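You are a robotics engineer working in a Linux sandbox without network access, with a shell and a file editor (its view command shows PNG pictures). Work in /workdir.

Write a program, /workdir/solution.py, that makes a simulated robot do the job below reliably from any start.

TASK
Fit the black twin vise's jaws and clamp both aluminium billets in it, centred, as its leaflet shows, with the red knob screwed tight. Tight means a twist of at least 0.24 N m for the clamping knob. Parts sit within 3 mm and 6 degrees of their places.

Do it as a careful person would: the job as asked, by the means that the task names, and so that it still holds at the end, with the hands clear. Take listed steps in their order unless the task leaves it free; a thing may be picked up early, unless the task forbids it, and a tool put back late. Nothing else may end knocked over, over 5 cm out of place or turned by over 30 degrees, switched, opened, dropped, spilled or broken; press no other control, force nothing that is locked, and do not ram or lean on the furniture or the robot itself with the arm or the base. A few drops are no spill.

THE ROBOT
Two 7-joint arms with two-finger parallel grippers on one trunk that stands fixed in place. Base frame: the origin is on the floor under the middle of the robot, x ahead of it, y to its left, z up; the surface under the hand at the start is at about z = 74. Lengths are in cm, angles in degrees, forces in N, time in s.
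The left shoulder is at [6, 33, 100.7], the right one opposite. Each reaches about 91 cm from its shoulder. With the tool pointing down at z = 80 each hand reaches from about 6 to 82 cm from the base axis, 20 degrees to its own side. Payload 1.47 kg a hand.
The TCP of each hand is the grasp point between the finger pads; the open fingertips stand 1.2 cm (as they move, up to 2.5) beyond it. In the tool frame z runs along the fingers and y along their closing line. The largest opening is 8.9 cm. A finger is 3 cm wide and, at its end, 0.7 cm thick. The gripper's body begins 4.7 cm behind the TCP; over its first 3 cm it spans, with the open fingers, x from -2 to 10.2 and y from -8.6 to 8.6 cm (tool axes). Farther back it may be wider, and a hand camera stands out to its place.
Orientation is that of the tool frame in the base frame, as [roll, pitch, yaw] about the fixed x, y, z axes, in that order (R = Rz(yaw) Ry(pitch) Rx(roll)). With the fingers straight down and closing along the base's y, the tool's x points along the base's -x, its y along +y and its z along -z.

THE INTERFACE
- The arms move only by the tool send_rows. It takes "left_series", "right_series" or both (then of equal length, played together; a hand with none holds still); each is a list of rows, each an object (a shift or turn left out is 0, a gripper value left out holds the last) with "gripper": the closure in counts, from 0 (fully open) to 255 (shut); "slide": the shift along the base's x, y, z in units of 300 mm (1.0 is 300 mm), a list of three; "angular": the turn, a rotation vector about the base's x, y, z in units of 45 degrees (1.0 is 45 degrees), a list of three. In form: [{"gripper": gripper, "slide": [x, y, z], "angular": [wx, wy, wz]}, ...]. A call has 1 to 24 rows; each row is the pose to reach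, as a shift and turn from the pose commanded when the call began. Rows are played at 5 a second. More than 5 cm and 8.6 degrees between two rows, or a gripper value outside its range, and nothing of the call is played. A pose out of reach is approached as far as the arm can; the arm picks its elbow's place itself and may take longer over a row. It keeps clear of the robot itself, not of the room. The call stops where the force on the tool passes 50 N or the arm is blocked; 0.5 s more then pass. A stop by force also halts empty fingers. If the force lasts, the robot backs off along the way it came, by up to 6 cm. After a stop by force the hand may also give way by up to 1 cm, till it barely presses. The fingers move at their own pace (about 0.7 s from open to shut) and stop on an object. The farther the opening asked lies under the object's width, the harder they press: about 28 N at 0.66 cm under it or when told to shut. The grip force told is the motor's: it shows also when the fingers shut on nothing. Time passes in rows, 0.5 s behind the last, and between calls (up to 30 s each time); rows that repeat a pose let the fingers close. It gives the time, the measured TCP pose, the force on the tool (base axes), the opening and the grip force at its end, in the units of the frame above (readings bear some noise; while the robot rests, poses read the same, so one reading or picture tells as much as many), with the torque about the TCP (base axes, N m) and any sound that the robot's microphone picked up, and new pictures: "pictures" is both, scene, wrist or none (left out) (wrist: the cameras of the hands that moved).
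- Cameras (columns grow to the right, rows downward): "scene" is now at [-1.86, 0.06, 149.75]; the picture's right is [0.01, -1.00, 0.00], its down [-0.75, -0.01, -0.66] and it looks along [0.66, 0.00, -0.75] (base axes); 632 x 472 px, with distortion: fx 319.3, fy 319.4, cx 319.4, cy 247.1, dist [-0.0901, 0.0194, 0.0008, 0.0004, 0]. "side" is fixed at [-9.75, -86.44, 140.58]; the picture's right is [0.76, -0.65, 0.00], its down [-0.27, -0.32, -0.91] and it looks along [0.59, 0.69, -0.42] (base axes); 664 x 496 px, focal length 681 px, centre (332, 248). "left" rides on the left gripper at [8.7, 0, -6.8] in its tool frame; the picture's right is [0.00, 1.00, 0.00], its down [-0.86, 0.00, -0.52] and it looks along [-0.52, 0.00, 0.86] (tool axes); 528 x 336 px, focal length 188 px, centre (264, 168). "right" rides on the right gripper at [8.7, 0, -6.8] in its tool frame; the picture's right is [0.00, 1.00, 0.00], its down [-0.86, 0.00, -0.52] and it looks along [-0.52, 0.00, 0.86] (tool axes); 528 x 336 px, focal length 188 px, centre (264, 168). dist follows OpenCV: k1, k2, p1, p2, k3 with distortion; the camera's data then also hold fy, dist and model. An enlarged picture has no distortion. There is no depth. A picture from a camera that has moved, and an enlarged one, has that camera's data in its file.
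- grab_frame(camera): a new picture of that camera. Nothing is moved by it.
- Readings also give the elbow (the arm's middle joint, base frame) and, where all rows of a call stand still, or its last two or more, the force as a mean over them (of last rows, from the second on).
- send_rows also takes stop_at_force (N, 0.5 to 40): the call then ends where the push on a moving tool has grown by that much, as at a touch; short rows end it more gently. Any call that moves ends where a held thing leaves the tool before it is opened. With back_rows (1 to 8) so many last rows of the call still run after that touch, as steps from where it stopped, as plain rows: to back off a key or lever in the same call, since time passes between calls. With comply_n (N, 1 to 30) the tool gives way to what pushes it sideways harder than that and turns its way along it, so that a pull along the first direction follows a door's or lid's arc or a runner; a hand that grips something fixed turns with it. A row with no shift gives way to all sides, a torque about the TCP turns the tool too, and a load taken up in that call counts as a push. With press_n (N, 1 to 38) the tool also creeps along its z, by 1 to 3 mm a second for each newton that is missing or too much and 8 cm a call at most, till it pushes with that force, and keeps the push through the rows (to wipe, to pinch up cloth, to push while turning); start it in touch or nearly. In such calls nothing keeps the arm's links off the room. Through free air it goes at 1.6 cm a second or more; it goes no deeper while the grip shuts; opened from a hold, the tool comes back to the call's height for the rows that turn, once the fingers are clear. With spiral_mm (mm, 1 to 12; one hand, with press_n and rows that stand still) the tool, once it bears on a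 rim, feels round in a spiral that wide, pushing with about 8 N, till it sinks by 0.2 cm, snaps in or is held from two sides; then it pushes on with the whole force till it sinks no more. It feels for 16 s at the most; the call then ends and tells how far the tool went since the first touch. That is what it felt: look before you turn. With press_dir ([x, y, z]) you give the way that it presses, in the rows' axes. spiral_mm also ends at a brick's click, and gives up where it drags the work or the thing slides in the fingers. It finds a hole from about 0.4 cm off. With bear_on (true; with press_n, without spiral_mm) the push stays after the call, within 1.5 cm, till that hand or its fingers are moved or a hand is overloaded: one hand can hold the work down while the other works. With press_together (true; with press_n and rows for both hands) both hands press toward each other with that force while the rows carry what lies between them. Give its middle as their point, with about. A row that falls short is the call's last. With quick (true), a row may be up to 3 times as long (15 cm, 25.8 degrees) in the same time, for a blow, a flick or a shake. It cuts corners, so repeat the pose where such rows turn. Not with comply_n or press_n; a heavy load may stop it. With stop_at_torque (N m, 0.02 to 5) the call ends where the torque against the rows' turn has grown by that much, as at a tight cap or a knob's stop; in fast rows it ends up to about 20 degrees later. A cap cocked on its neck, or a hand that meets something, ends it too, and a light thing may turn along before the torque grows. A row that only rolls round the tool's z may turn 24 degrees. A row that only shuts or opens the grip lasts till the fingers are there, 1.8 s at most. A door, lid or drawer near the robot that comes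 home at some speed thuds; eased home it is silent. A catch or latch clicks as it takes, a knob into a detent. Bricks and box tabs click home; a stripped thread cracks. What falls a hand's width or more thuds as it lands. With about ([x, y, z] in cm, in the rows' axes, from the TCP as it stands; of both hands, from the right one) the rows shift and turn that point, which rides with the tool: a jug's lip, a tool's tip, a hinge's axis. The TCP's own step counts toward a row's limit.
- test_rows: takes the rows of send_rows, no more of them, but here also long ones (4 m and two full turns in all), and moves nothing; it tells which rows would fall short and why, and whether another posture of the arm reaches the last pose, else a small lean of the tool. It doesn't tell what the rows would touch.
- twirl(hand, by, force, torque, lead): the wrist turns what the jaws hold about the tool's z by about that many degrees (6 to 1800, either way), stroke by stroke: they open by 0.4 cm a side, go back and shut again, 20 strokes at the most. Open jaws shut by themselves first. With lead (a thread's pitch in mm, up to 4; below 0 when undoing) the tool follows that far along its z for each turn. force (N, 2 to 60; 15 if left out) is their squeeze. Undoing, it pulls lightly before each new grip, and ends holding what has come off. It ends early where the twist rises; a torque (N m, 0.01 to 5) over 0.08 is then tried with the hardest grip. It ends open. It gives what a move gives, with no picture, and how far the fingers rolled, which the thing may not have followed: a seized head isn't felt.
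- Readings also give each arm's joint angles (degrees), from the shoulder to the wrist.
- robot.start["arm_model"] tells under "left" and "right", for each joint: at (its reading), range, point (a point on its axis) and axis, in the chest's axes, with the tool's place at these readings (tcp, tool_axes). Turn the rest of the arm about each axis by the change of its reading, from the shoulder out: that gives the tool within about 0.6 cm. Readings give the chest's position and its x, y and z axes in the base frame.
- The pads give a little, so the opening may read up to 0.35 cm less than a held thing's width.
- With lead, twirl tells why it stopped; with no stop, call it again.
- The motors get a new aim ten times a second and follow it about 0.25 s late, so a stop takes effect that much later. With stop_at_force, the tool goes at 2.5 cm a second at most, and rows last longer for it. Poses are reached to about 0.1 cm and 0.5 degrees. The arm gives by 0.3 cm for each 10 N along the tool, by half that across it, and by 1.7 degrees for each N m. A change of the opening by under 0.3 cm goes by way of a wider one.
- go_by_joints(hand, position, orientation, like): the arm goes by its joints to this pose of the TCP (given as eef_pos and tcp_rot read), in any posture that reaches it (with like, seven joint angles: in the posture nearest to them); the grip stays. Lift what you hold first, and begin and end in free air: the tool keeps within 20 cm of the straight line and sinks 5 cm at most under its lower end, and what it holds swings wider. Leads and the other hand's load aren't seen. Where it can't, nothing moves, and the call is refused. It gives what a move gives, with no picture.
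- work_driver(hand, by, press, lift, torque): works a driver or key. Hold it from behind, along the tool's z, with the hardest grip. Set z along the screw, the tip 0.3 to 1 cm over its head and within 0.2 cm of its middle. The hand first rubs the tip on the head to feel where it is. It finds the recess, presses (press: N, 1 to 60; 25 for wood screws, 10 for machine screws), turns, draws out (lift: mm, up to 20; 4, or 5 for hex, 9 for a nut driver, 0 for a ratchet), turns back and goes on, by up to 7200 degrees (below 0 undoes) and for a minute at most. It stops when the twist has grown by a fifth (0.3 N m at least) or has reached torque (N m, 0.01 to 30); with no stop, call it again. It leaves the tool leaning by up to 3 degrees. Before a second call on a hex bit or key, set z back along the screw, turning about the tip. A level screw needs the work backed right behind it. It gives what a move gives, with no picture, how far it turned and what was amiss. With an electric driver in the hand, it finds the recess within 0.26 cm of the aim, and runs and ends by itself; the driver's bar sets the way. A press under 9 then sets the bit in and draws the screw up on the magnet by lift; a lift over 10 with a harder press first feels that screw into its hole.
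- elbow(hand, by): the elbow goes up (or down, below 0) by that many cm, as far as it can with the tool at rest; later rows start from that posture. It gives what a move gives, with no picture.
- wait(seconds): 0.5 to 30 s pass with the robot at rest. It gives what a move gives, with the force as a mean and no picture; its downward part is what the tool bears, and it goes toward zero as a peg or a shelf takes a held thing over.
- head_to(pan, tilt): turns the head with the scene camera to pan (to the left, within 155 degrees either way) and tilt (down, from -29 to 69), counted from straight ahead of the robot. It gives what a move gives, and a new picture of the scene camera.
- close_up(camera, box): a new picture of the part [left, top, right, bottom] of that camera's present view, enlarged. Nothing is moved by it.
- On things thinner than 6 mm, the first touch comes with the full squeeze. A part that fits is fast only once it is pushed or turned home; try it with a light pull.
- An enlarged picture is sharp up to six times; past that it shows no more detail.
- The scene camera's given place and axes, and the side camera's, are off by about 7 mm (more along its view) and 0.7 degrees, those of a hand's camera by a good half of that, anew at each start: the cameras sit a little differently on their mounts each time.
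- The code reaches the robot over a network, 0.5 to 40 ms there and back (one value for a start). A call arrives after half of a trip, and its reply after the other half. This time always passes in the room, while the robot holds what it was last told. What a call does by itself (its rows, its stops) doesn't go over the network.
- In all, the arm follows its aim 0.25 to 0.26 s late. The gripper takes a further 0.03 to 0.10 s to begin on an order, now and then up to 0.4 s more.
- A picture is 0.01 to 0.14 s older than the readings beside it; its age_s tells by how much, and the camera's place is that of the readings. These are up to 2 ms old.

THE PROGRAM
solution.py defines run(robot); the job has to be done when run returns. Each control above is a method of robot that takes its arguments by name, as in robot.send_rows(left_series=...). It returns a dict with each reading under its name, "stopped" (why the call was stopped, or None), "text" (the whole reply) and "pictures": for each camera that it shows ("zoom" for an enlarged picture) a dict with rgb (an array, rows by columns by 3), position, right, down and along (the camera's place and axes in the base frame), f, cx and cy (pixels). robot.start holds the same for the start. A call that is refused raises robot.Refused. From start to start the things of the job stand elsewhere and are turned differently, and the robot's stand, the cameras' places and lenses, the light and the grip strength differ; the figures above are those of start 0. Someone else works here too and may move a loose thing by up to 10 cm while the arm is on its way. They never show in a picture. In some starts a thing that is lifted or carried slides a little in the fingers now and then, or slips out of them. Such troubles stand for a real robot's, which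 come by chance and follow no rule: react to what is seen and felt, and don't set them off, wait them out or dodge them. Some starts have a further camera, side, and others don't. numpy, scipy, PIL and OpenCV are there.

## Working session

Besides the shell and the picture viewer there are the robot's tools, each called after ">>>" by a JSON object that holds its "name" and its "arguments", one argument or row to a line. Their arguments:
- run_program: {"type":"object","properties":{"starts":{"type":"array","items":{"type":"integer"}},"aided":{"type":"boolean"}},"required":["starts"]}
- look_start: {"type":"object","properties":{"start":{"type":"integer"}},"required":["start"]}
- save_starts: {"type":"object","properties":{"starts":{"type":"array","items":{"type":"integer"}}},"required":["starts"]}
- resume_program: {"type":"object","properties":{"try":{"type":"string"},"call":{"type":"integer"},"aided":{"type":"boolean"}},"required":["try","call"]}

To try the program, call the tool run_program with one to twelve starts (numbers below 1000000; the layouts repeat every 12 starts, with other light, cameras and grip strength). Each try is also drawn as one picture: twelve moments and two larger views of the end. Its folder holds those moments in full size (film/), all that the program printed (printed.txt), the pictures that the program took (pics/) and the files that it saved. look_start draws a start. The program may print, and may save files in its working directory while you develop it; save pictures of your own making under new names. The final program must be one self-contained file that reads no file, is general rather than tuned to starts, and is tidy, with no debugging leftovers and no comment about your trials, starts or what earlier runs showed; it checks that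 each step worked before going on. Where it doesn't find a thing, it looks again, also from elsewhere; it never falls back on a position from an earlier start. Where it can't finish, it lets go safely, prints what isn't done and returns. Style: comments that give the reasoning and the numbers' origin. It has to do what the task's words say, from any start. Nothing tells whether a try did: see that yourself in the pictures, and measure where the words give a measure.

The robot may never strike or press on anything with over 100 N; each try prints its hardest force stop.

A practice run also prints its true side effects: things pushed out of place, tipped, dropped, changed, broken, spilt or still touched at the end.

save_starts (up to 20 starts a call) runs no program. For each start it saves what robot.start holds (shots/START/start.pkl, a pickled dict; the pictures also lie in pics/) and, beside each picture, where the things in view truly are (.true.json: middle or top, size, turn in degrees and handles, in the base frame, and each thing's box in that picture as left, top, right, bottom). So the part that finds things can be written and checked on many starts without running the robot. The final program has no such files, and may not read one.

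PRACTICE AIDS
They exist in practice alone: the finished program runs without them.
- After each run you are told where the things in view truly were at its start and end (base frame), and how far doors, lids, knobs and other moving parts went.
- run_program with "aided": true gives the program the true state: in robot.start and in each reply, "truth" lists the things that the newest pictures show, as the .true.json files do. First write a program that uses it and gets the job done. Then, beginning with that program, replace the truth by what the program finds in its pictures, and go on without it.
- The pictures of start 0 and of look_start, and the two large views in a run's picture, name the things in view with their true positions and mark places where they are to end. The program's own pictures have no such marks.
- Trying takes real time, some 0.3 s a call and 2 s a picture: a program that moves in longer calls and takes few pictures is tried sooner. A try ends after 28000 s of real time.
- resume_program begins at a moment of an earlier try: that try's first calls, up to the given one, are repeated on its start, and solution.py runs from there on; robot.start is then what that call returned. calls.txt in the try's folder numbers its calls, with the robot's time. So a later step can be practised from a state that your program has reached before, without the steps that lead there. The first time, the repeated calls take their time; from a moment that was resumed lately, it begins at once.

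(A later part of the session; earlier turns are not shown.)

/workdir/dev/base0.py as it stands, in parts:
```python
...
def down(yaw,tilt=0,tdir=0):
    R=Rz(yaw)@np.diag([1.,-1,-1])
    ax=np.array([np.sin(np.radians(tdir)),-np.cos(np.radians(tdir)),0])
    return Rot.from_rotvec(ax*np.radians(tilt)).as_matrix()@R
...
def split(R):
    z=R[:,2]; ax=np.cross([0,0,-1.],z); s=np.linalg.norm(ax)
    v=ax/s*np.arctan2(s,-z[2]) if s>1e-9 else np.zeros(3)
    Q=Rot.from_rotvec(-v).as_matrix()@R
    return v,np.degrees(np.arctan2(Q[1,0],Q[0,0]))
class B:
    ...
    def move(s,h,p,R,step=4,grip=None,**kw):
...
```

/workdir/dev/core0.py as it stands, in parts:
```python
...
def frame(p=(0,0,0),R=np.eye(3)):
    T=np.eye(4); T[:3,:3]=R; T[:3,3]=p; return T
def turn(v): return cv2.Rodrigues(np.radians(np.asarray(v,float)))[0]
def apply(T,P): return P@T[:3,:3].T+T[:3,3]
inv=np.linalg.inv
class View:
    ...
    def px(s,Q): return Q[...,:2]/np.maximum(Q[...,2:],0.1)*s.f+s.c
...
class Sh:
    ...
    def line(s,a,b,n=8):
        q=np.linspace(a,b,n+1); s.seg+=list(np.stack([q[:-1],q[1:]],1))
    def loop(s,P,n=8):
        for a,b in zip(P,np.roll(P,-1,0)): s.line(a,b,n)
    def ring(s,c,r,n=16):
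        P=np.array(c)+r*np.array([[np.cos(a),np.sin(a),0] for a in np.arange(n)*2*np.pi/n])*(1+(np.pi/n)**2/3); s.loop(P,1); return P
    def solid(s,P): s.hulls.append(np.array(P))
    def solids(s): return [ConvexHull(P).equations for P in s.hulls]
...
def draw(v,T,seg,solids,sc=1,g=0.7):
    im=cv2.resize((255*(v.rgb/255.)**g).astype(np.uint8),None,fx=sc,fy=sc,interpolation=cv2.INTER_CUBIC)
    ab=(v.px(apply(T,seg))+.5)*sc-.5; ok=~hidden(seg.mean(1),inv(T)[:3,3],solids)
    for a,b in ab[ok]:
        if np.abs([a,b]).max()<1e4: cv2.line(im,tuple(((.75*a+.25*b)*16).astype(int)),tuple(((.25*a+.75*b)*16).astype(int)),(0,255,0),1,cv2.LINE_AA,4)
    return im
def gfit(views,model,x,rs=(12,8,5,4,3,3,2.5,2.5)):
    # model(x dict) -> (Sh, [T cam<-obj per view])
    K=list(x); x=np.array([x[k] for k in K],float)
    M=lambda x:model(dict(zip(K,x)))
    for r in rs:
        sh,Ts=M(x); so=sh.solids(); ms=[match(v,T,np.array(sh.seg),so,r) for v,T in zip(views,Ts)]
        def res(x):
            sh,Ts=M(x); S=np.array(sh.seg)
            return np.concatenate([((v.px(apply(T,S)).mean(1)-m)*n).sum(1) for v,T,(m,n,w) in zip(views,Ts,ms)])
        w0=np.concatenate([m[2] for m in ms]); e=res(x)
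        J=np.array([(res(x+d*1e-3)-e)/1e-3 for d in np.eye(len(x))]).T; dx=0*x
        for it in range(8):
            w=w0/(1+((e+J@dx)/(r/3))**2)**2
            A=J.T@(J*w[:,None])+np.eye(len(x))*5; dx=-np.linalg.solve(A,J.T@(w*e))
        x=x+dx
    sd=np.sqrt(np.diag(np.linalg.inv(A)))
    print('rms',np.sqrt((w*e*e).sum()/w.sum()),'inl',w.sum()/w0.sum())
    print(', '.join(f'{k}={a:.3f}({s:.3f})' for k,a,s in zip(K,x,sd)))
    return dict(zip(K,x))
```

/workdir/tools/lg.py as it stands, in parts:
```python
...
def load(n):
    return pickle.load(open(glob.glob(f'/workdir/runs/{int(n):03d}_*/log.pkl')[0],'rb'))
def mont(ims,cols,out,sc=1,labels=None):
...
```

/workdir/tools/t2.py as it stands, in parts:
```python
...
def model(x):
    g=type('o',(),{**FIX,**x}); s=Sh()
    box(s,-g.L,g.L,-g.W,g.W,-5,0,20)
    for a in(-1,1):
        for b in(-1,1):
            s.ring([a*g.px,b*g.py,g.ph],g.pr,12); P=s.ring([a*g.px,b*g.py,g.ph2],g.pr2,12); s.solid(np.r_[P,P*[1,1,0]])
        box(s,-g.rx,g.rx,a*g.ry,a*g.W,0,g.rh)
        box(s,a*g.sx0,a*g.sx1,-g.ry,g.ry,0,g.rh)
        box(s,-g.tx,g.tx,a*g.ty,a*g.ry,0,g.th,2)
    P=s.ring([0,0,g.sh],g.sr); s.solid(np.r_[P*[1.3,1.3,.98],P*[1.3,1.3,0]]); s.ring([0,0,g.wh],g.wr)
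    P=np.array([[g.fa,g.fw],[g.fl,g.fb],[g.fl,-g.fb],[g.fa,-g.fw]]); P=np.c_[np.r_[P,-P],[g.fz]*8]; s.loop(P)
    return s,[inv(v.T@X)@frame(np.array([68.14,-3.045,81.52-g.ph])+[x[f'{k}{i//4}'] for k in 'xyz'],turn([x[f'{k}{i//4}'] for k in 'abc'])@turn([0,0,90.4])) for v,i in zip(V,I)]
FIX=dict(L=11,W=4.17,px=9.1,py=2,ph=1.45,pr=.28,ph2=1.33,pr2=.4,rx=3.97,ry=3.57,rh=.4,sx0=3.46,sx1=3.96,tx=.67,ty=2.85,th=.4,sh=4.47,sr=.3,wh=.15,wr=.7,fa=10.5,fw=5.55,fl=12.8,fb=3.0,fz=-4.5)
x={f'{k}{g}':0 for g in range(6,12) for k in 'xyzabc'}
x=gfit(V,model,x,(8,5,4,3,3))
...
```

View /workdir/v/a.png

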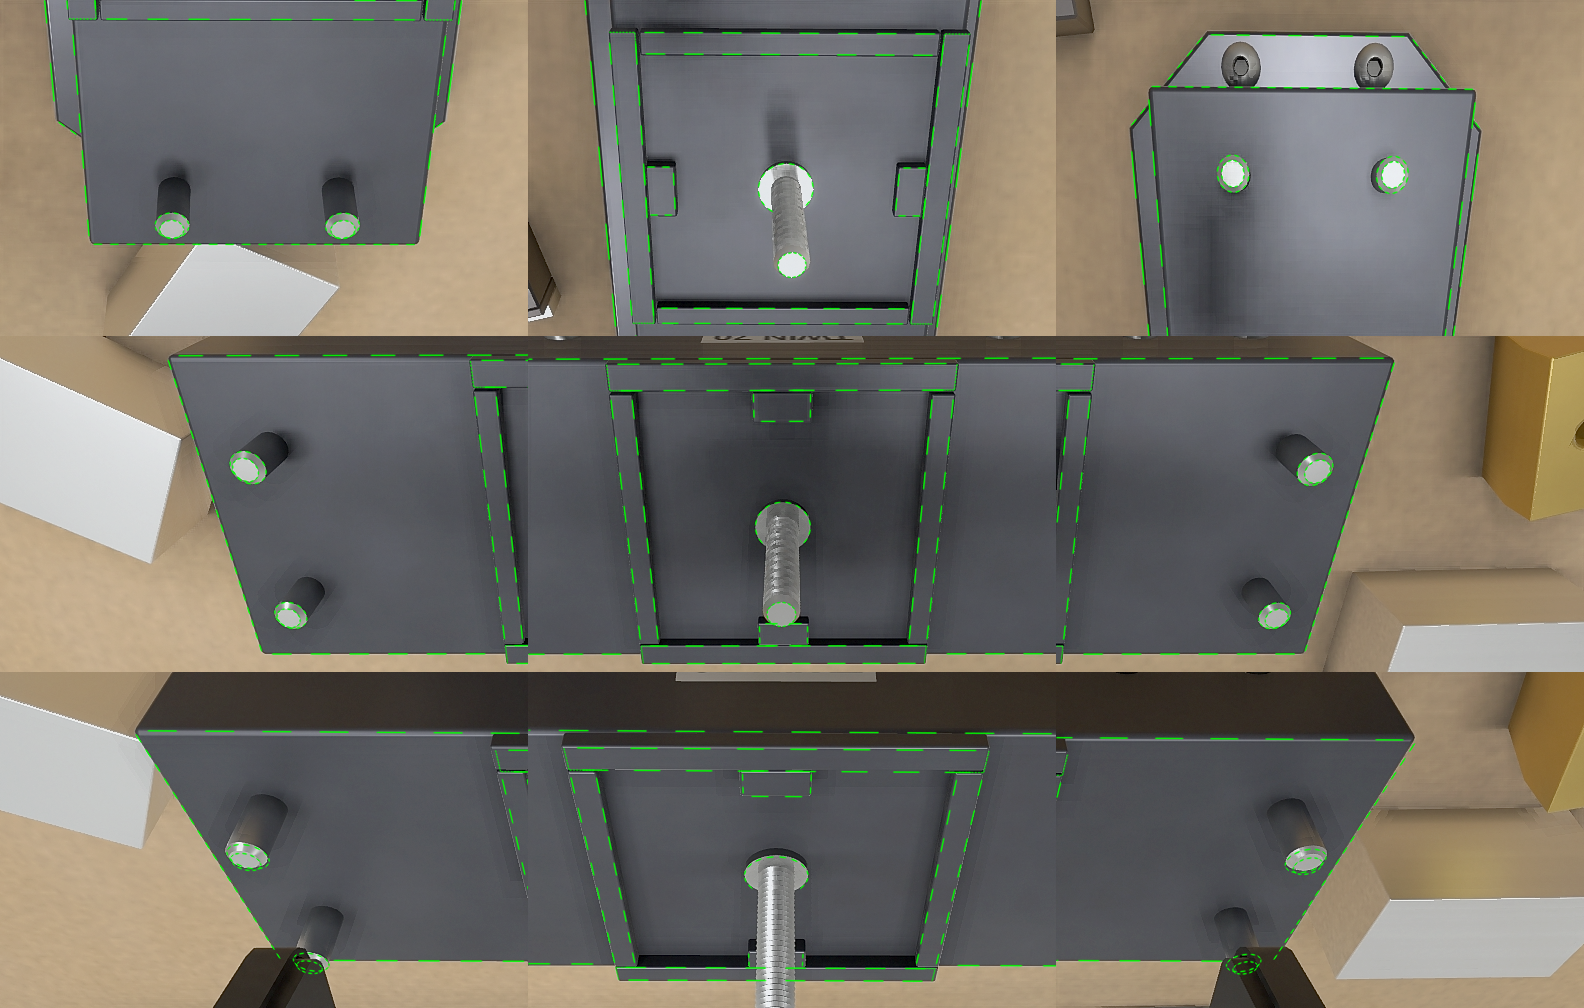

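```bash
cd /workdir/tools; python3 - <<'EOF'
s=open('../dev/core0.py').read()
s=s.replace("def gfit(views,model,x,rs=(12,8,5,4,3,3,2.5,2.5)):","def gfit(views,model,x,rs=(12,8,5,4,3,3,2.5,2.5),prior={}):")
s=s.replace("A=J.T@(J*w[:,None])+np.eye(len(x))*5; dx=-np.linalg.solve(A,J.T@(w*e))","pw=np.array([prior.get(k,1e9)**-2 for k in K])*2; A=J.T@(J*w[:,None])+np.eye(len(x))*5+np.diag(pw); dx=-np.linalg.solve(A,J.T@(w*e)+pw*x)")
s=s.replace("for k,a,s in zip(K,x,sd)))","for k,a,s in zip(K,x,sd) if k not in prior))").replace("({s:.3f})","")
open('../dev/core0.py','w').write(s)
s=open('t2.py').read()
s=s.replace("    return s,[inv","    X=frame([g.cx,g.cy,g.cz],turn([g.ca,g.cb,g.cc]))@np.diag([1,1,1+g.df,1])\n    return s,[inv")
s=s.replace("np.array([68.14,-3.045,81.52-g.ph])","np.array([g.X,g.Y,g.Z])").replace("90.4","g.yaw")
s=s[:s.index("x={f'{k}{g}'")]+'''
FIX.update(X=68.15,Y=-3.05,Z=80.0,yaw=90.4,cx=.137,cy=.0,cz=-.125,ca=.2,cb=.286,cc=-.412,df=0,ph=1.45,ph2=1.33,wh=.29,sh=4.4)
x={f'{k}{g}':0 for g in range(6,12) for k in 'xyzabc'}
pr={k:.03 if k[0] in 'xyz' else .08 for k in x}
x.update({k:FIX[k] for k in 'X Y Z yaw cx cy cz ca cb cc'.split()})
x=gfit(V,model,x,(12,8,8,5,5,4,3,3),pr)
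x={**FIX,**x}; del x['df'],x['px']
x=gfit(V,model,x,(8,6,5,4,3,3,2.5,2.5),pr)
for g in range(6,12): print(np.array([x[f'{k}{g}'] for k in 'xyzabc']))
pickle.dump(x,open('calr.pkl','wb'))
x['df']=0
x=gfit(V,model,x,(8,6,5,4,3,3,2.5,2.5),pr)
for g in range(6,12): print(np.array([x[f'{k}{g}'] for k in 'xyzabc']))
s,Ts=model(x)
mont([draw(v,T,np.array(s.seg),s.solids()) for v,T in zip(V,Ts)][12:15],3,'a.png')
'''
open('t2.py','w').write(s)
EOF
python3 t2.py
```

```text
rms 0.4279706228795932 inl 0.6422337863862099
X=68.144, Y=-3.071, Z=80.275, yaw=89.605, cx=0.257, cy=0.138, cz=-0.365, ca=0.295, cb=-0.108, cc=0.300
rms 0.2877221764607202 inl 0.7441440344545674
L=10.982, W=4.179, py=2.000, ph=1.491, pr=0.283, ph2=1.362, pr2=0.398, rx=3.956, ry=3.576, rh=0.454, sx0=3.465, sx1=3.955, tx=0.657, ty=2.839, th=0.455, sh=4.402, sr=0.302, wh=0.281, wr=0.703, fa=10.402, fw=5.551, fl=12.681, fb=2.929, fz=-4.380, X=68.144, Y=-3.071, Z=80.122, yaw=89.630, cx=0.254, cy=0.043, cz=-0.245, ca=0.191, cb=-0.095, cc=0.277
[ 0.015 -0.014 -0.013 -0.043 -0.018 -0.047]
[ 0.029  0.006 -0.032 -0.044 -0.014  0.068]
[ 0.018 -0.016  0.02  -0.048 -0.007 -0.046]
[-0.023  0.032 -0.024 -0.023  0.     0.04 ]
[-0.023 -0.072 -0.006 -0.059  0.038  0.016]
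[-0.015  0.065  0.055 -0.026 -0.021 -0.032]
rms 0.2826129189403154 inl 0.7518115305380223
L=10.994, W=4.192, py=2.001, ph=1.513, pr=0.283, ph2=1.384, pr2=0.398, rx=3.956, ry=3.575, rh=0.477, sx0=3.464, sx1=3.954, tx=0.657, ty=2.840, th=0.478, sh=4.432, sr=0.301, wh=0.303, wr=0.702, fa=10.416, fw=5.560, fl=12.697, fb=2.935, fz=-4.390, X=68.144, Y=-3.070, Z=80.085, yaw=89.676, cx=0.246, cy=0.048, cz=-0.223, ca=0.225, cb=-0.067, cc=0.233, df=-0.000
[ 0.017 -0.016 -0.011 -0.039 -0.027 -0.044]
[ 0.03   0.007 -0.03  -0.047 -0.022  0.068]
[ 0.019 -0.019  0.014 -0.067 -0.008 -0.042]
[-0.026  0.031 -0.021 -0.022  0.003  0.044]
[-0.026 -0.072  0.001 -0.052  0.064  0.   ]
[-0.014  0.068  0.048 -0.005 -0.026 -0.027]
```

View /workdir/v/a.png

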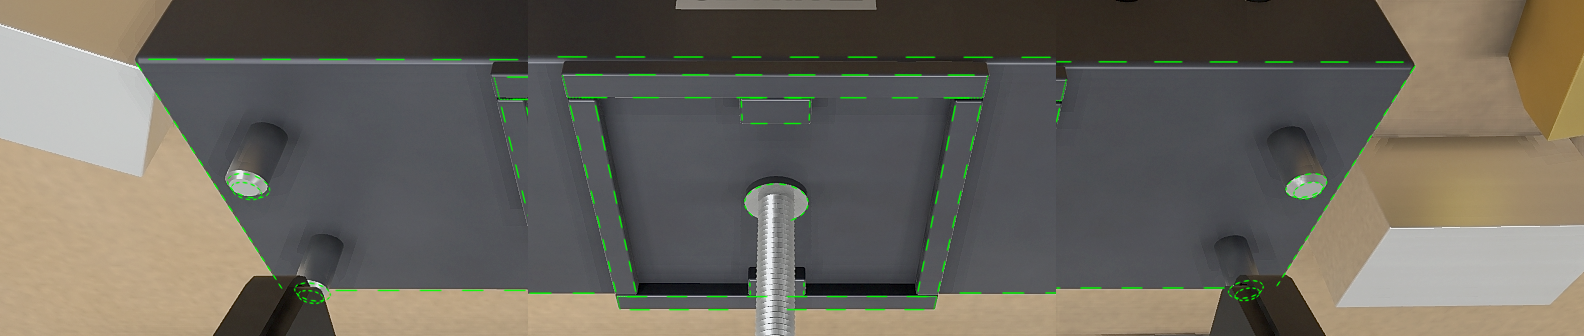

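```bash
cd /workdir/tools; cat > t4.py <<'EOF'
import sys; sys.path.insert(0,'/workdir/dev')
from core0 import *; from lg import *
from scipy.optimize import least_squares
np.set_printoptions(suppress=True,precision=3,linewidth=150)
L=[p for p in load(4)+load(5) if p['cam']=='right' and p['box'] is None]
Tt=[frame(p['read']['right_eef_pos'],Rot.from_euler('xyz',p['read']['right_tcp_rot'],degrees=True).as_matrix()) for p in L]
Tc=[View(p).T for p in L]
M0=inv(Tt[0])@Tc[0]
def res(x):
    o=[]
    for a,b in zip(Tt,Tc):
        C=a@M0@frame(x[:3],turn(x[3:6]))
        o+=list(C[:3,3]+x[6:9]-b[:3,3])+list(Rot.from_matrix(turn(x[9:12])@C[:3,:3]@b[:3,:3].T).as_rotvec(degrees=True)*.2)
    return o
s=least_squares(res,np.zeros(12)); print(M0@frame(s.x[:3],turn(s.x[3:6])),s.x[6:]); print(s.fun.reshape(-1,6)*[1,1,1,5,5,5])
for st in range(12):
    d=pickle.load(open(f'../shots/{st}/start.pkl','rb'))
    for h in('left','right'):
        M=inv(frame(d[h+'_eef_pos'],Rot.from_euler('xyz',d[h+'_tcp_rot'],degrees=True).as_matrix()))@View(d['pictures'][h]).T
        print(M[:3,3],M[:3,2],end=' ')
    print()
EOF
python3 t4.py
```

```text
[[-0.    -0.856 -0.517  8.656]
 [ 1.    -0.    -0.     0.   ]
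 [ 0.    -0.517  0.856 -6.766]
 [ 0.     0.     0.     1.   ]] [ 0.128 -0.037  0.035 -0.067 -0.034  0.053]
[[ 0.012  0.003  0.011 -0.002  0.001 -0.012]
 [ 0.002  0.003  0.011  0.004  0.001 -0.011]
 [ 0.012  0.003  0.011  0.004  0.001 -0.011]
 [ 0.012  0.003  0.011  0.005  0.001 -0.013]
 [ 0.012  0.003  0.011 -0.002  0.001 -0.012]
 [ 0.012  0.003  0.011 -0.002  0.001 -0.012]
 [-0.006  0.007  0.001 -0.015  0.026 -0.027]
 [-0.009 -0.007  0.015  0.001 -0.046 -0.013]
 [-0.016  0.016 -0.02  -0.005  0.031  0.013]
 [-0.008 -0.005  0.001  0.036 -0.015  0.024]
 [-0.02   0.004 -0.015  0.043 -0.018  0.045]
 [-0.007 -0.031 -0.024  0.038  0.006 -0.001]
 [-0.009  0.007  0.026  0.039  0.062  0.027]
 [-0.007  0.002 -0.011  0.018 -0.015  0.02 ]
 [-0.006  0.021 -0.02  -0.019 -0.036 -0.029]
 [ 0.013  0.008  0.036  0.004 -0.028  0.023]
 [-0.006 -0.002 -0.004 -0.025 -0.011  0.001]
 [ 0.012  0.014  0.014 -0.007  0.022 -0.011]
 [-0.018 -0.004 -0.011 -0.024 -0.035 -0.028]
 [-0.011 -0.014 -0.029 -0.001  0.017 -0.002]
 [ 0.017 -0.005 -0.019 -0.044  0.014 -0.016]
 [ 0.009 -0.035  0.005  0.005 -0.028  0.044]
 [-0.009 -0.016 -0.014 -0.014  0.031 -0.012]
 [ 0.021  0.018  0.001 -0.036  0.018  0.014]]
[ 8.6   0.12 -6.82] [-0.517 -0.     0.856] [ 8.51 -0.04 -6.82] [-0.518 -0.001  0.856] 
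[ 8.72 -0.16 -6.81] [-0.518 -0.001  0.856] [ 8.79  0.06 -6.81] [-0.518 -0.001  0.856] 
[ 8.58  0.11 -6.79] [-0.517  0.     0.856] [ 8.55 -0.04 -6.81] [-0.517  0.001  0.856] 
[ 8.6  -0.12 -6.83] [-0.518  0.     0.855] [ 8.768 -0.01  -6.815] [-0.518 -0.001  0.856] 
[ 8.52  0.04 -6.82] [-0.516  0.001  0.856] [ 8.64 -0.15 -6.78] [-0.517  0.     0.856] 
[ 8.78  0.06 -6.85] [-0.518  0.002  0.856] [ 8.59  0.11 -6.83] [-0.518  0.002  0.855] 
[ 8.53  0.07 -6.82] [-0.517 -0.001  0.856] [ 8.548 -0.13  -6.835] [-0.517 -0.001  0.856] 
[ 8.77  0.03 -6.82] [-0.517  0.001  0.856] [ 8.58  0.09 -6.76] [-0.517  0.001  0.856] 
[ 8.768 -0.09  -6.835] [-0.519  0.     0.855] [ 8.75  0.11 -6.81] [-0.519 -0.     0.855] 
[ 8.56  0.12 -6.73] [-0.518 -0.     0.855] [ 8.52 -0.04 -6.8 ] [-0.519 -0.     0.855] 
[ 8.61  0.11 -6.82] [-0.517  0.001  0.856] [ 8.51  0.01 -6.84] [-0.517  0.001  0.856] 
[ 8.52 -0.01 -6.8 ] [-0.517  0.001  0.856] [ 8.66 -0.1  -6.81] [-0.517  0.001  0.856] 
```

```bash
cd /workdir/tools; cat > t5.py <<'EOF'
import sys; sys.path.insert(0,'/workdir/dev')
from core0 import *; from lg import *
np.set_printoptions(suppress=True,precision=3,linewidth=150)
L=load(5)
def prism(s,out,h,parts):
    out=np.array(out)
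    for y in(-h,h): s.loop(np.c_[out[:,0],[y]*len(out),out[:,1]],3)
    for x,z in out: s.line([x,-h,z],[x,h,z],10)
    for p in parts: s.solid([[out[i,0],y,out[i,1]] for i in p for y in(-h,h)])
def fixed(s,g):
    prism(s,[(-g.b,0),(g.l,0),(g.l,g.lh),(g.f,g.lh),(g.f,g.H),(-g.b,g.H)],g.h,[(0,1,2,3),(0,3,4,5)])
    for y in(-2,2): s.ring([0,y,g.H],g.r)
def slide(s,g):
    prism(s,[(-g.b,0),(g.l,0),(g.l,g.lh),(0,g.lh),(0,g.H),(-g.t,g.H)],3.5,[(0,1,2,3),(0,3,4,5)])
def wedge(s,g):
    prism(s,[(-g.b,0),(g.b,0),(g.t,g.m),(g.t,g.H),(-g.t,g.H),(-g.t,g.m)],2.5,[range(6)]); s.ring([0,0,g.H],g.r)
def knob(s,g):
    s.ring([0,0,3.7],g.r); P=s.ring([0,0,3.7],g.R0,24); Q=s.ring([0,0,g.hz],g.R,24); s.solid(np.r_[P,Q])
    P=s.ring([0,0,g.fz],g.fr); Q=s.ring([0,0,g.fz],g.nr); s.solid(np.r_[Q,Q+[0,0,2]])
ims=[]
for fn,I,p,yaw,d in ((fixed,[1,3,5,7],[56.57+.14,-8.62-.04,74.05],105+180-.0,dict(b=1.4,l=2.2,lh=1.2,f=1.6,H=2.2,h=3.5,r=.44)),
   (slide,[9,11,13,15],[56.4+.14,-19.87-.04,74.05],125,dict(b=1.95,l=.5,lh=1.2,H=2.2,t=1.35)),
   (knob,[17,19,21,23],[62.84,-30.64,74.05],0,dict(r=.42,R0=1.65,R=1.72,hz=2.1,fz=.25,fr=1.15,nr=.75)),
   (wedge,[25,27,29,31],[66.65,15.9,74.05],-74,dict(b=.85,t=1.4,m=2.0,H=3.2,r=.48))):
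    if fn is slide: p=[56+.14-.574*.73,-19.34+.819*.73,74.05]
    if fn is fixed: p=[56.5+.14-.259*.4,-9.04+.966*.4,74.05]
    V=[View(L[i]) for i in I]
    X=frame([.254,.043,-.245],turn([.19,-.095,.277])) if fn is not wedge else np.eye(4)
    def model(x):
        g=type('o',(),{**d,**x}); s=Sh(); fn(s,g)
        return s,[inv(v.T@X)@frame(np.array([g.X,g.Y,g.Z])+[x[f'{k}{i}'] for k in 'xyz'],turn([x[f'{k}{i}'] for k in 'abc'])@turn([0,0,g.yaw])) for v,i in zip(V,I)]
    x={f'{k}{g}':0 for g in I for k in 'xyzabc'}
    pr={k:(.06 if k[0] in 'xyz' else .15)*(6 if fn is wedge else 1) for k in x}
    x.update(X=p[0],Y=p[1],Z=p[2],yaw=yaw)
    x=gfit(V,model,x,((25,25,20,16,16) if fn is wedge else ())+(12,10,8,8,5),pr); x.update(d)
    x=gfit(V,model,x,(8,6,5,4,3,3,2.5),pr)
    for g in I: print(np.array([x[f'{k}{g}'] for k in 'xyzabc']))
    s,Ts=model(x); ims+=[draw(v,T,np.array(s.seg),s.solids()) for v,T in zip(V,Ts)]
mont([i[:,60:-60] for i in ims],4,'a.png')
EOF
python3 t5.py
```

```text
rms 0.7980385120343638 inl 0.5826636292886804
X=56.576, Y=-8.665, Z=74.056, yaw=284.209
rms 0.3913323413403879 inl 0.6007026323842226
X=56.548, Y=-8.702, Z=74.187, yaw=284.129, b=1.387, l=2.122, lh=1.308, f=1.616, H=2.117, h=3.486, r=0.429
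[ 0.002 -0.021 -0.013 -0.015 -0.002  0.004]
[ 0.012  0.037 -0.01  -0.02  -0.006 -0.002]
[-0.014 -0.017  0.008 -0.013  0.007 -0.022]
[ 0.     0.002  0.015 -0.019 -0.021  0.019]
rms 0.7384506122672003 inl 0.6615838995555874
X=55.746, Y=-18.767, Z=74.166, yaw=124.806
rms 0.3080190231067689 inl 0.6865323836016322
X=55.694, Y=-18.705, Z=74.158, yaw=124.830, b=2.029, l=0.465, lh=1.350, H=2.163, t=1.477
[ 0.031 -0.01  -0.02  -0.001 -0.001  0.002]
[-0.029  0.004  0.016  0.02  -0.029  0.034]
[ 0.    -0.009 -0.009 -0.025  0.051 -0.035]
[-0.002  0.015  0.013 -0.004  0.002 -0.001]
rms 0.9329940997624974 inl 0.38076647859217044
X=62.756, Y=-30.702, Z=74.220, yaw=-0.002
rms 0.23530325772329863 inl 0.8057070979395635
X=62.768, Y=-30.679, Z=74.159, yaw=-0.005, r=0.435, R0=1.786, R=1.863, hz=2.264, fz=0.310, fr=1.249, nr=0.885
[-0.032 -0.023  0.033 -0.007 -0.007  0.   ]
[ 0.018  0.062  0.029  0.019 -0.015 -0.   ]
[ 0.01  -0.004 -0.006  0.     0.029 -0.   ]
[ 0.003 -0.035 -0.056  0.006  0.008 -0.   ]
rms 0.474595523963932 inl 0.8419221438079852
X=66.742, Y=15.947, Z=73.257, yaw=-74.150
rms 0.32241091784667997 inl 0.6965506200253362
X=66.707, Y=15.951, Z=73.395, yaw=-74.303, b=0.912, t=1.384, m=2.042, H=3.138, r=0.468
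[-0.532  0.113 -0.146 -0.328  0.306  0.122]
[0.181 0.461 0.108 0.109 0.129 0.029]
[ 0.532 -0.087  0.048  0.011 -0.252  0.064]
[-0.182 -0.487 -0.005 -0.188 -0.166 -0.26 ]
```

View /workdir/v/a.png

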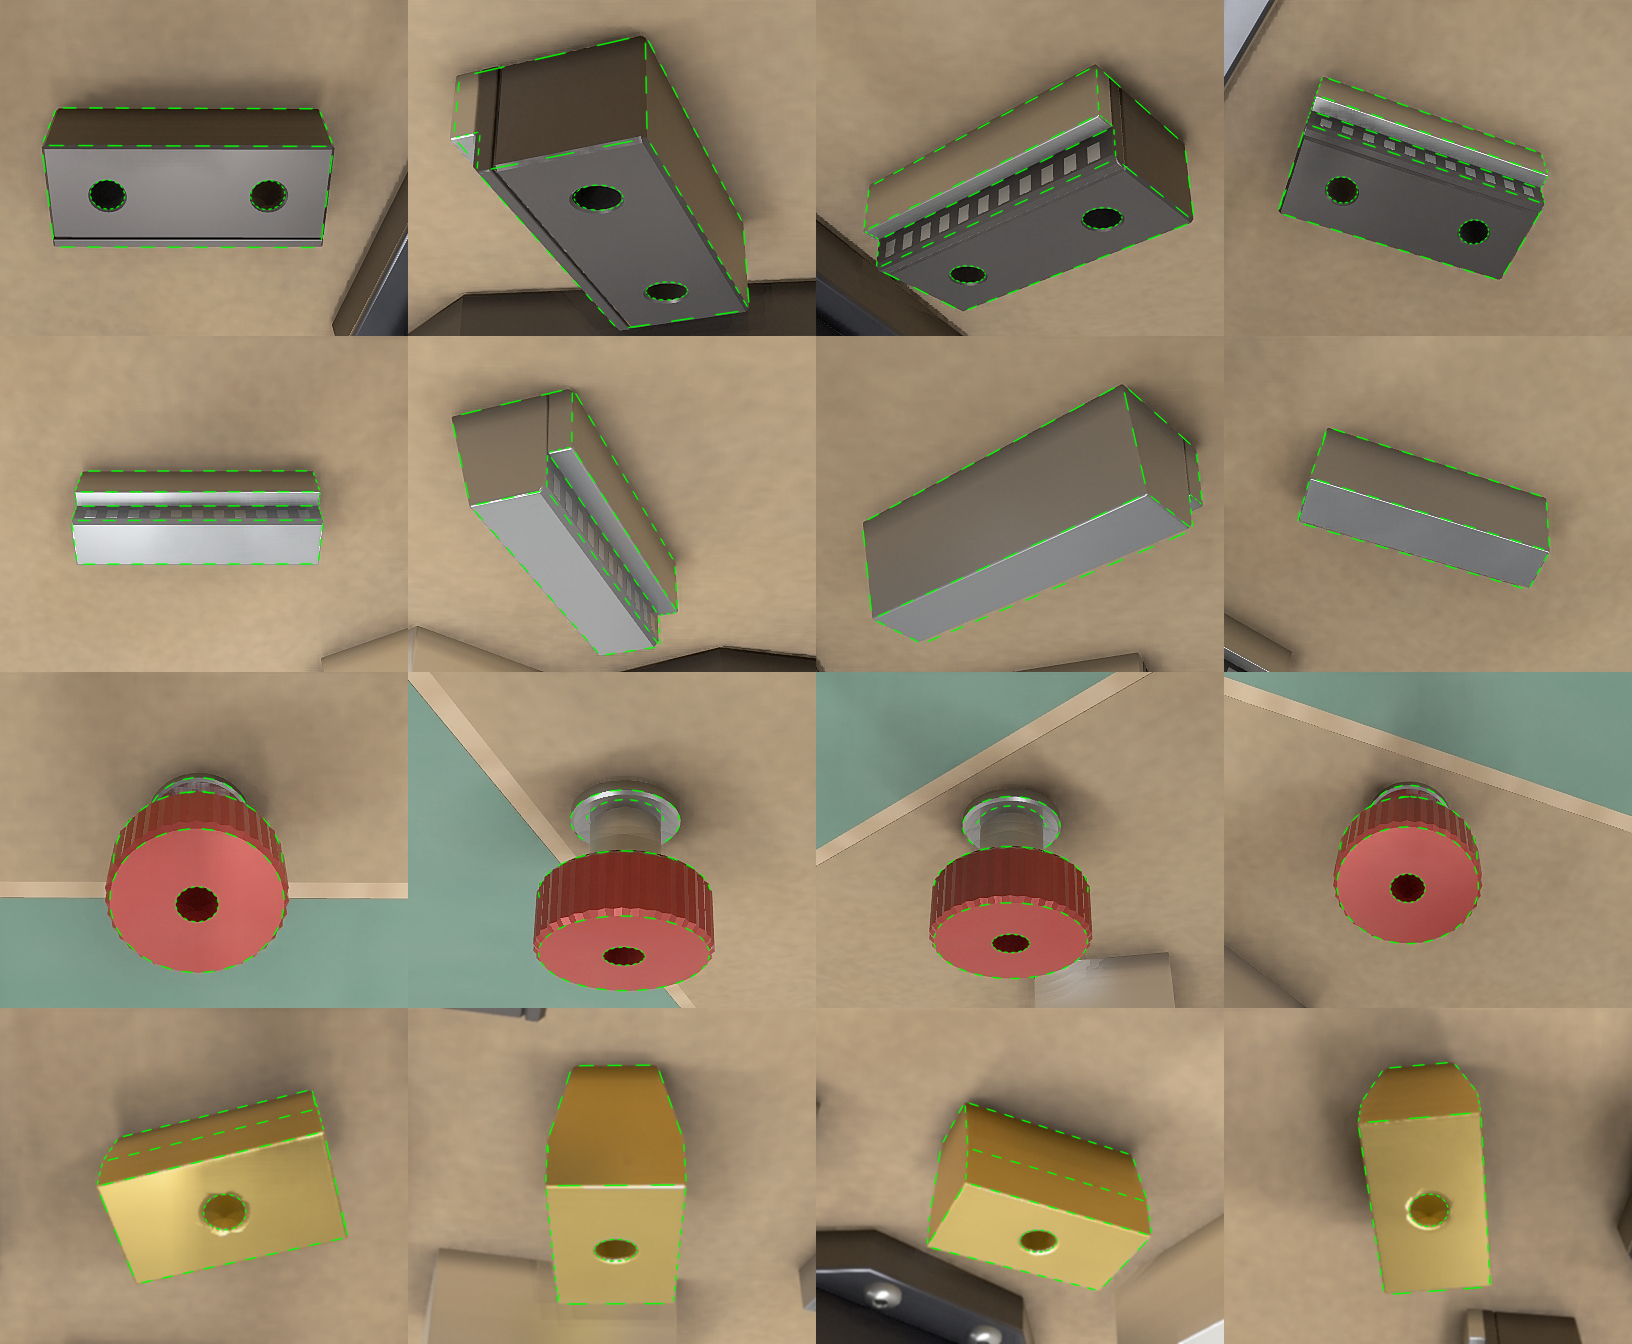

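```bash
cd /workdir; cat dev/base0.py > solution.py; cat >> solution.py <<'EOF'
def run(robot):
    b=B(robot)
    b.move('left',[36,52,105],down(60))
    b.move('right',[68,-6,92],down(90))
    print('repeat');  
    for i in range(8): b.move('right',[68,-6,92],down(90))
    print('still')
    def rel(d,**kw):
        b.last=robot.send_rows(right_series=[{'slide':list(np.array(d)/30)}],**kw); print(d,b.last['t'],b.last['right_eef_pos'],b.last['right_tcp_rot'],b.last['right_wrist_force'],b.last['stopped'])
    for i in range(4): rel([0,0,0])
    r=robot.wait(seconds=1); print(r['right_eef_pos'],r['right_tcp_rot'])
    for i in range(5): rel([0.03,0,0])
    for i in range(5): rel([0,0,-.2])
    for i in range(3): rel([0,0,-1],stop_at_force=4)
    for i in range(3): rel([0,0,1])
    for i in range(3): rel([0,0,-3],stop_at_force=4); rel([0,0,3])
    print(robot.test_rows(right_series=[{'slide':[i/30,0,0]} for i in range(1,9)]))
    print(robot.grab_frame(camera='right').keys())
    b.move('right',[48,-30,92],down(0))
    for g in (0,55,150):
        b.move('right',[48,-30,78],down(0),grip=g)
        rel([0,0,-4],stop_at_force=4); print(b.last['text'][:200],b.last['right_finger_gap'])
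        rel([0,0,0]); rel([0,0,.5])
    b.move('right',[48,-30,90],down(0))
EOF
cat > tools/t6.py <<'EOF'
import sys; sys.path.insert(0,'/workdir/dev')
from core0 import *; from lg import *
L=load(4); ims=[]
for i,ax in ((23,1),(21,0),(19,1)):
    p=L[i]; v=View(p); T=frame(p['read']['right_eef_pos'],Rot.from_euler('xyz',p['read']['right_tcp_rot'],degrees=True).as_matrix())
    a,z=np.meshgrid(np.arange(-11,12,.04),np.arange(-20,4,.04)); P=np.zeros(a.shape+(3,)); P[...,ax]=a; P[...,2]=z
    im=gam(cv2.remap(v.rgb,v.px(apply(inv(v.T)@T,P)).astype(np.float32),None,cv2.INTER_CUBIC),.5)
    im[::25,::5]=[255,0,0]; im[::5,::25]=[255,0,0]; im[500]=[0,0,255]; im[:,275]=[0,0,255]
    ims.append(im)
mont(ims,3,'a.png')
EOF
cd tools; python3 t6.py
```

```text
(no output)
```

>>> {"name": "run_program", "arguments": {
  "starts": [0],
  "aided": true
}}

```text
start 0: the program ran to its end; ended at 57 s after 54 calls; force stops 0; side effects: none; picture: runs/006_start0/film.png
truly, at the start (base frame, cm): fixed jaw middle [57.7, 11.4, 75.1], turned -85.0 degrees; sliding jaw middle [67.8, 24.0, 75.1], turned -93.0 degrees; aluminium billet middle [75.0, 15.9, 75.7], turned 1.0 degrees; fixed jaw middle [56.5, -9.0, 75.1], turned 105.0 degrees; sliding jaw middle [56.0, -19.3, 75.1], turned 125.0 degrees; aluminium billet middle [67.0, -20.0, 75.7], turned -29.0 degrees; brass wedge middle [66.6, 15.8, 75.6], turned -74.0 degrees; clamping knob middle [62.7, -30.6, 75.8], turned -90.0 degrees
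truly, at the end (base frame, cm): fixed jaw middle [57.7, 11.4, 75.1], turned -85.0 degrees; sliding jaw middle [67.8, 24.0, 75.1], turned -93.0 degrees; aluminium billet middle [75.0, 15.9, 75.7], turned 1.0 degrees; fixed jaw middle [56.5, -9.0, 75.1], turned 105.0 degrees; sliding jaw middle [56.0, -19.3, 75.1], turned 125.0 degrees; aluminium billet middle [67.0, -20.0, 75.7], turned -29.0 degrees; brass wedge middle [66.6, 15.8, 75.6], turned -74.0 degrees; clamping knob middle [62.7, -30.6, 75.8], turned -90.0 degrees; collet chuck middle [67.5, 69.5, 80.9], turned -50.0 degrees; gold collet middle [64.9, 37.0, 76.0], turned -90.0 degrees; twist drill middle [64.9, 31.0, 79.2], turned -90.0 degrees
0, 'foot_top_z': [74.4, 77.6]}], 'pictures': {}}
dict_keys(['stopped', 'text', 'taken', 'truth', 'pictures'])
right t 42.7 err [-0.13  0.16 -0.21] [-0.  -0.1 -0.3] [62.2, -11.0, -56.1, 131.9, -11.2, 54.7, 13.3] [-0.3, -0.9, -0.3]
right t 44.0 err [-0.06 -0.16  0.02] [-0.   0.3  0.1] [54.9, 17.3, -49.3, 138.0, 24.3, 33.2, -13.9] [-0.7, 0.3, -0.7]
[0, 0, -4] 46.0 [48.1, -30.04, 75.22] [-180.0, 0.1, 0.1] [0.3, 0.0, 1.6] stopped in row 1 (right hand): the force on the tool changed by as much as was asked; the commanded pose now lies on the row's line, as far along as the tool got
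t: 46.0
left_eef_pos: [36.09, 52.05, 105.12]
left_tcp_rot: [180.0, 0.1, 59.9]
left_wrist_force: [0.0, -0.2, -0.8]
left_torque: [-0.02, 0.02, -0.03]
left_finger_gap: 8.88
left_gripper_force: 0.0
left_j 8.87
[0, 0, 0] 46.7 [48.1, -30.03, 75.22] [-180.0, 0.1, 0.1] [-0.7, -0.6, 0.4] None
[0, 0, 0.5] 47.4 [48.08, -30.01, 75.75] [-180.0, 0.1, 0.1] [0.4, -0.4, 0.3] None
right t 48.1 err [ 0.    0.01 -0.07] [-0.   0.1  0.1] [54.2, 17.1, -48.3, 138.2, 24.1, 32.6, -13.7] [1.5, 0.2, 0.9]
[0, 0, -4] 49.8 [47.97, -30.05, 75.88] [-180.0, 0.1, 0.1] [-0.1, -0.9, 1.1] stopped in row 1 (right hand): the force on the tool changed by as much as was asked; the commanded pose now lies on the row's line, as far along as the tool got
t: 49.8
left_eef_pos: [36.09, 52.06, 105.12]
left_tcp_rot: [180.0, 0.1, 59.9]
left_wrist_force: [-0.1, -0.3, 0.1]
left_torque: [0.0, 0.02, 0.01]
left_finger_gap: 8.88
left_gripper_force: 0.1
left_join 7.01
[0, 0, 0] 50.5 [47.97, -30.05, 75.88] [-180.0, 0.1, 0.1] [0.5, -0.8, 1.3] None
[0, 0, 0.5] 51.2 [47.95, -30.06, 76.38] [-180.0, 0.1, 0.1] [-0.6, -0.2, -0.1] None
right t 52.5 err [ 0.06 -0.1  -0.05] [-0.   0.1  0.1] [53.4, 17.0, -47.7, 138.1, 23.7, 32.7, -13.5] [-0.3, 1.0, 0.2]
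[0, 0, -4] 53.9 [48.03, -30.11, 76.47] [-180.0, 0.1, 0.1] [-0.2, 0.5, 1.0] stopped in row 1 (right hand): the force on the tool changed by as much as was asked; the commanded pose now lies on the row's line, as far along as the tool got
t: 53.9
left_eef_pos: [36.09, 52.05, 105.12]
left_tcp_rot: [180.0, 0.1, 59.9]
left_wrist_force: [0.1, -0.1, 0.2]
left_torque: [0.0, 0.01, 0.01]
left_finger_gap: 8.88
left_gripper_force: 0.0
left_joint 3.71
[0, 0, 0] 54.6 [48.03, -30.11, 76.47] [-180.0, 0.1, 0.1] [-0.3, 0.4, 0.0] None
[0, 0, 0.5] 55.4 [48.02, -30.08, 76.85] [-179.9, 0.1, 0.1] [0.6, 0.8, -0.5] None
right t 56.6 err [0.12 0.08 0.04] [0.  0.  0.1] [60.2, -7.2, -55.1, 133.1, -7.6, 51.3, 9.9] [-0.8, 0.6, 0.2]
```

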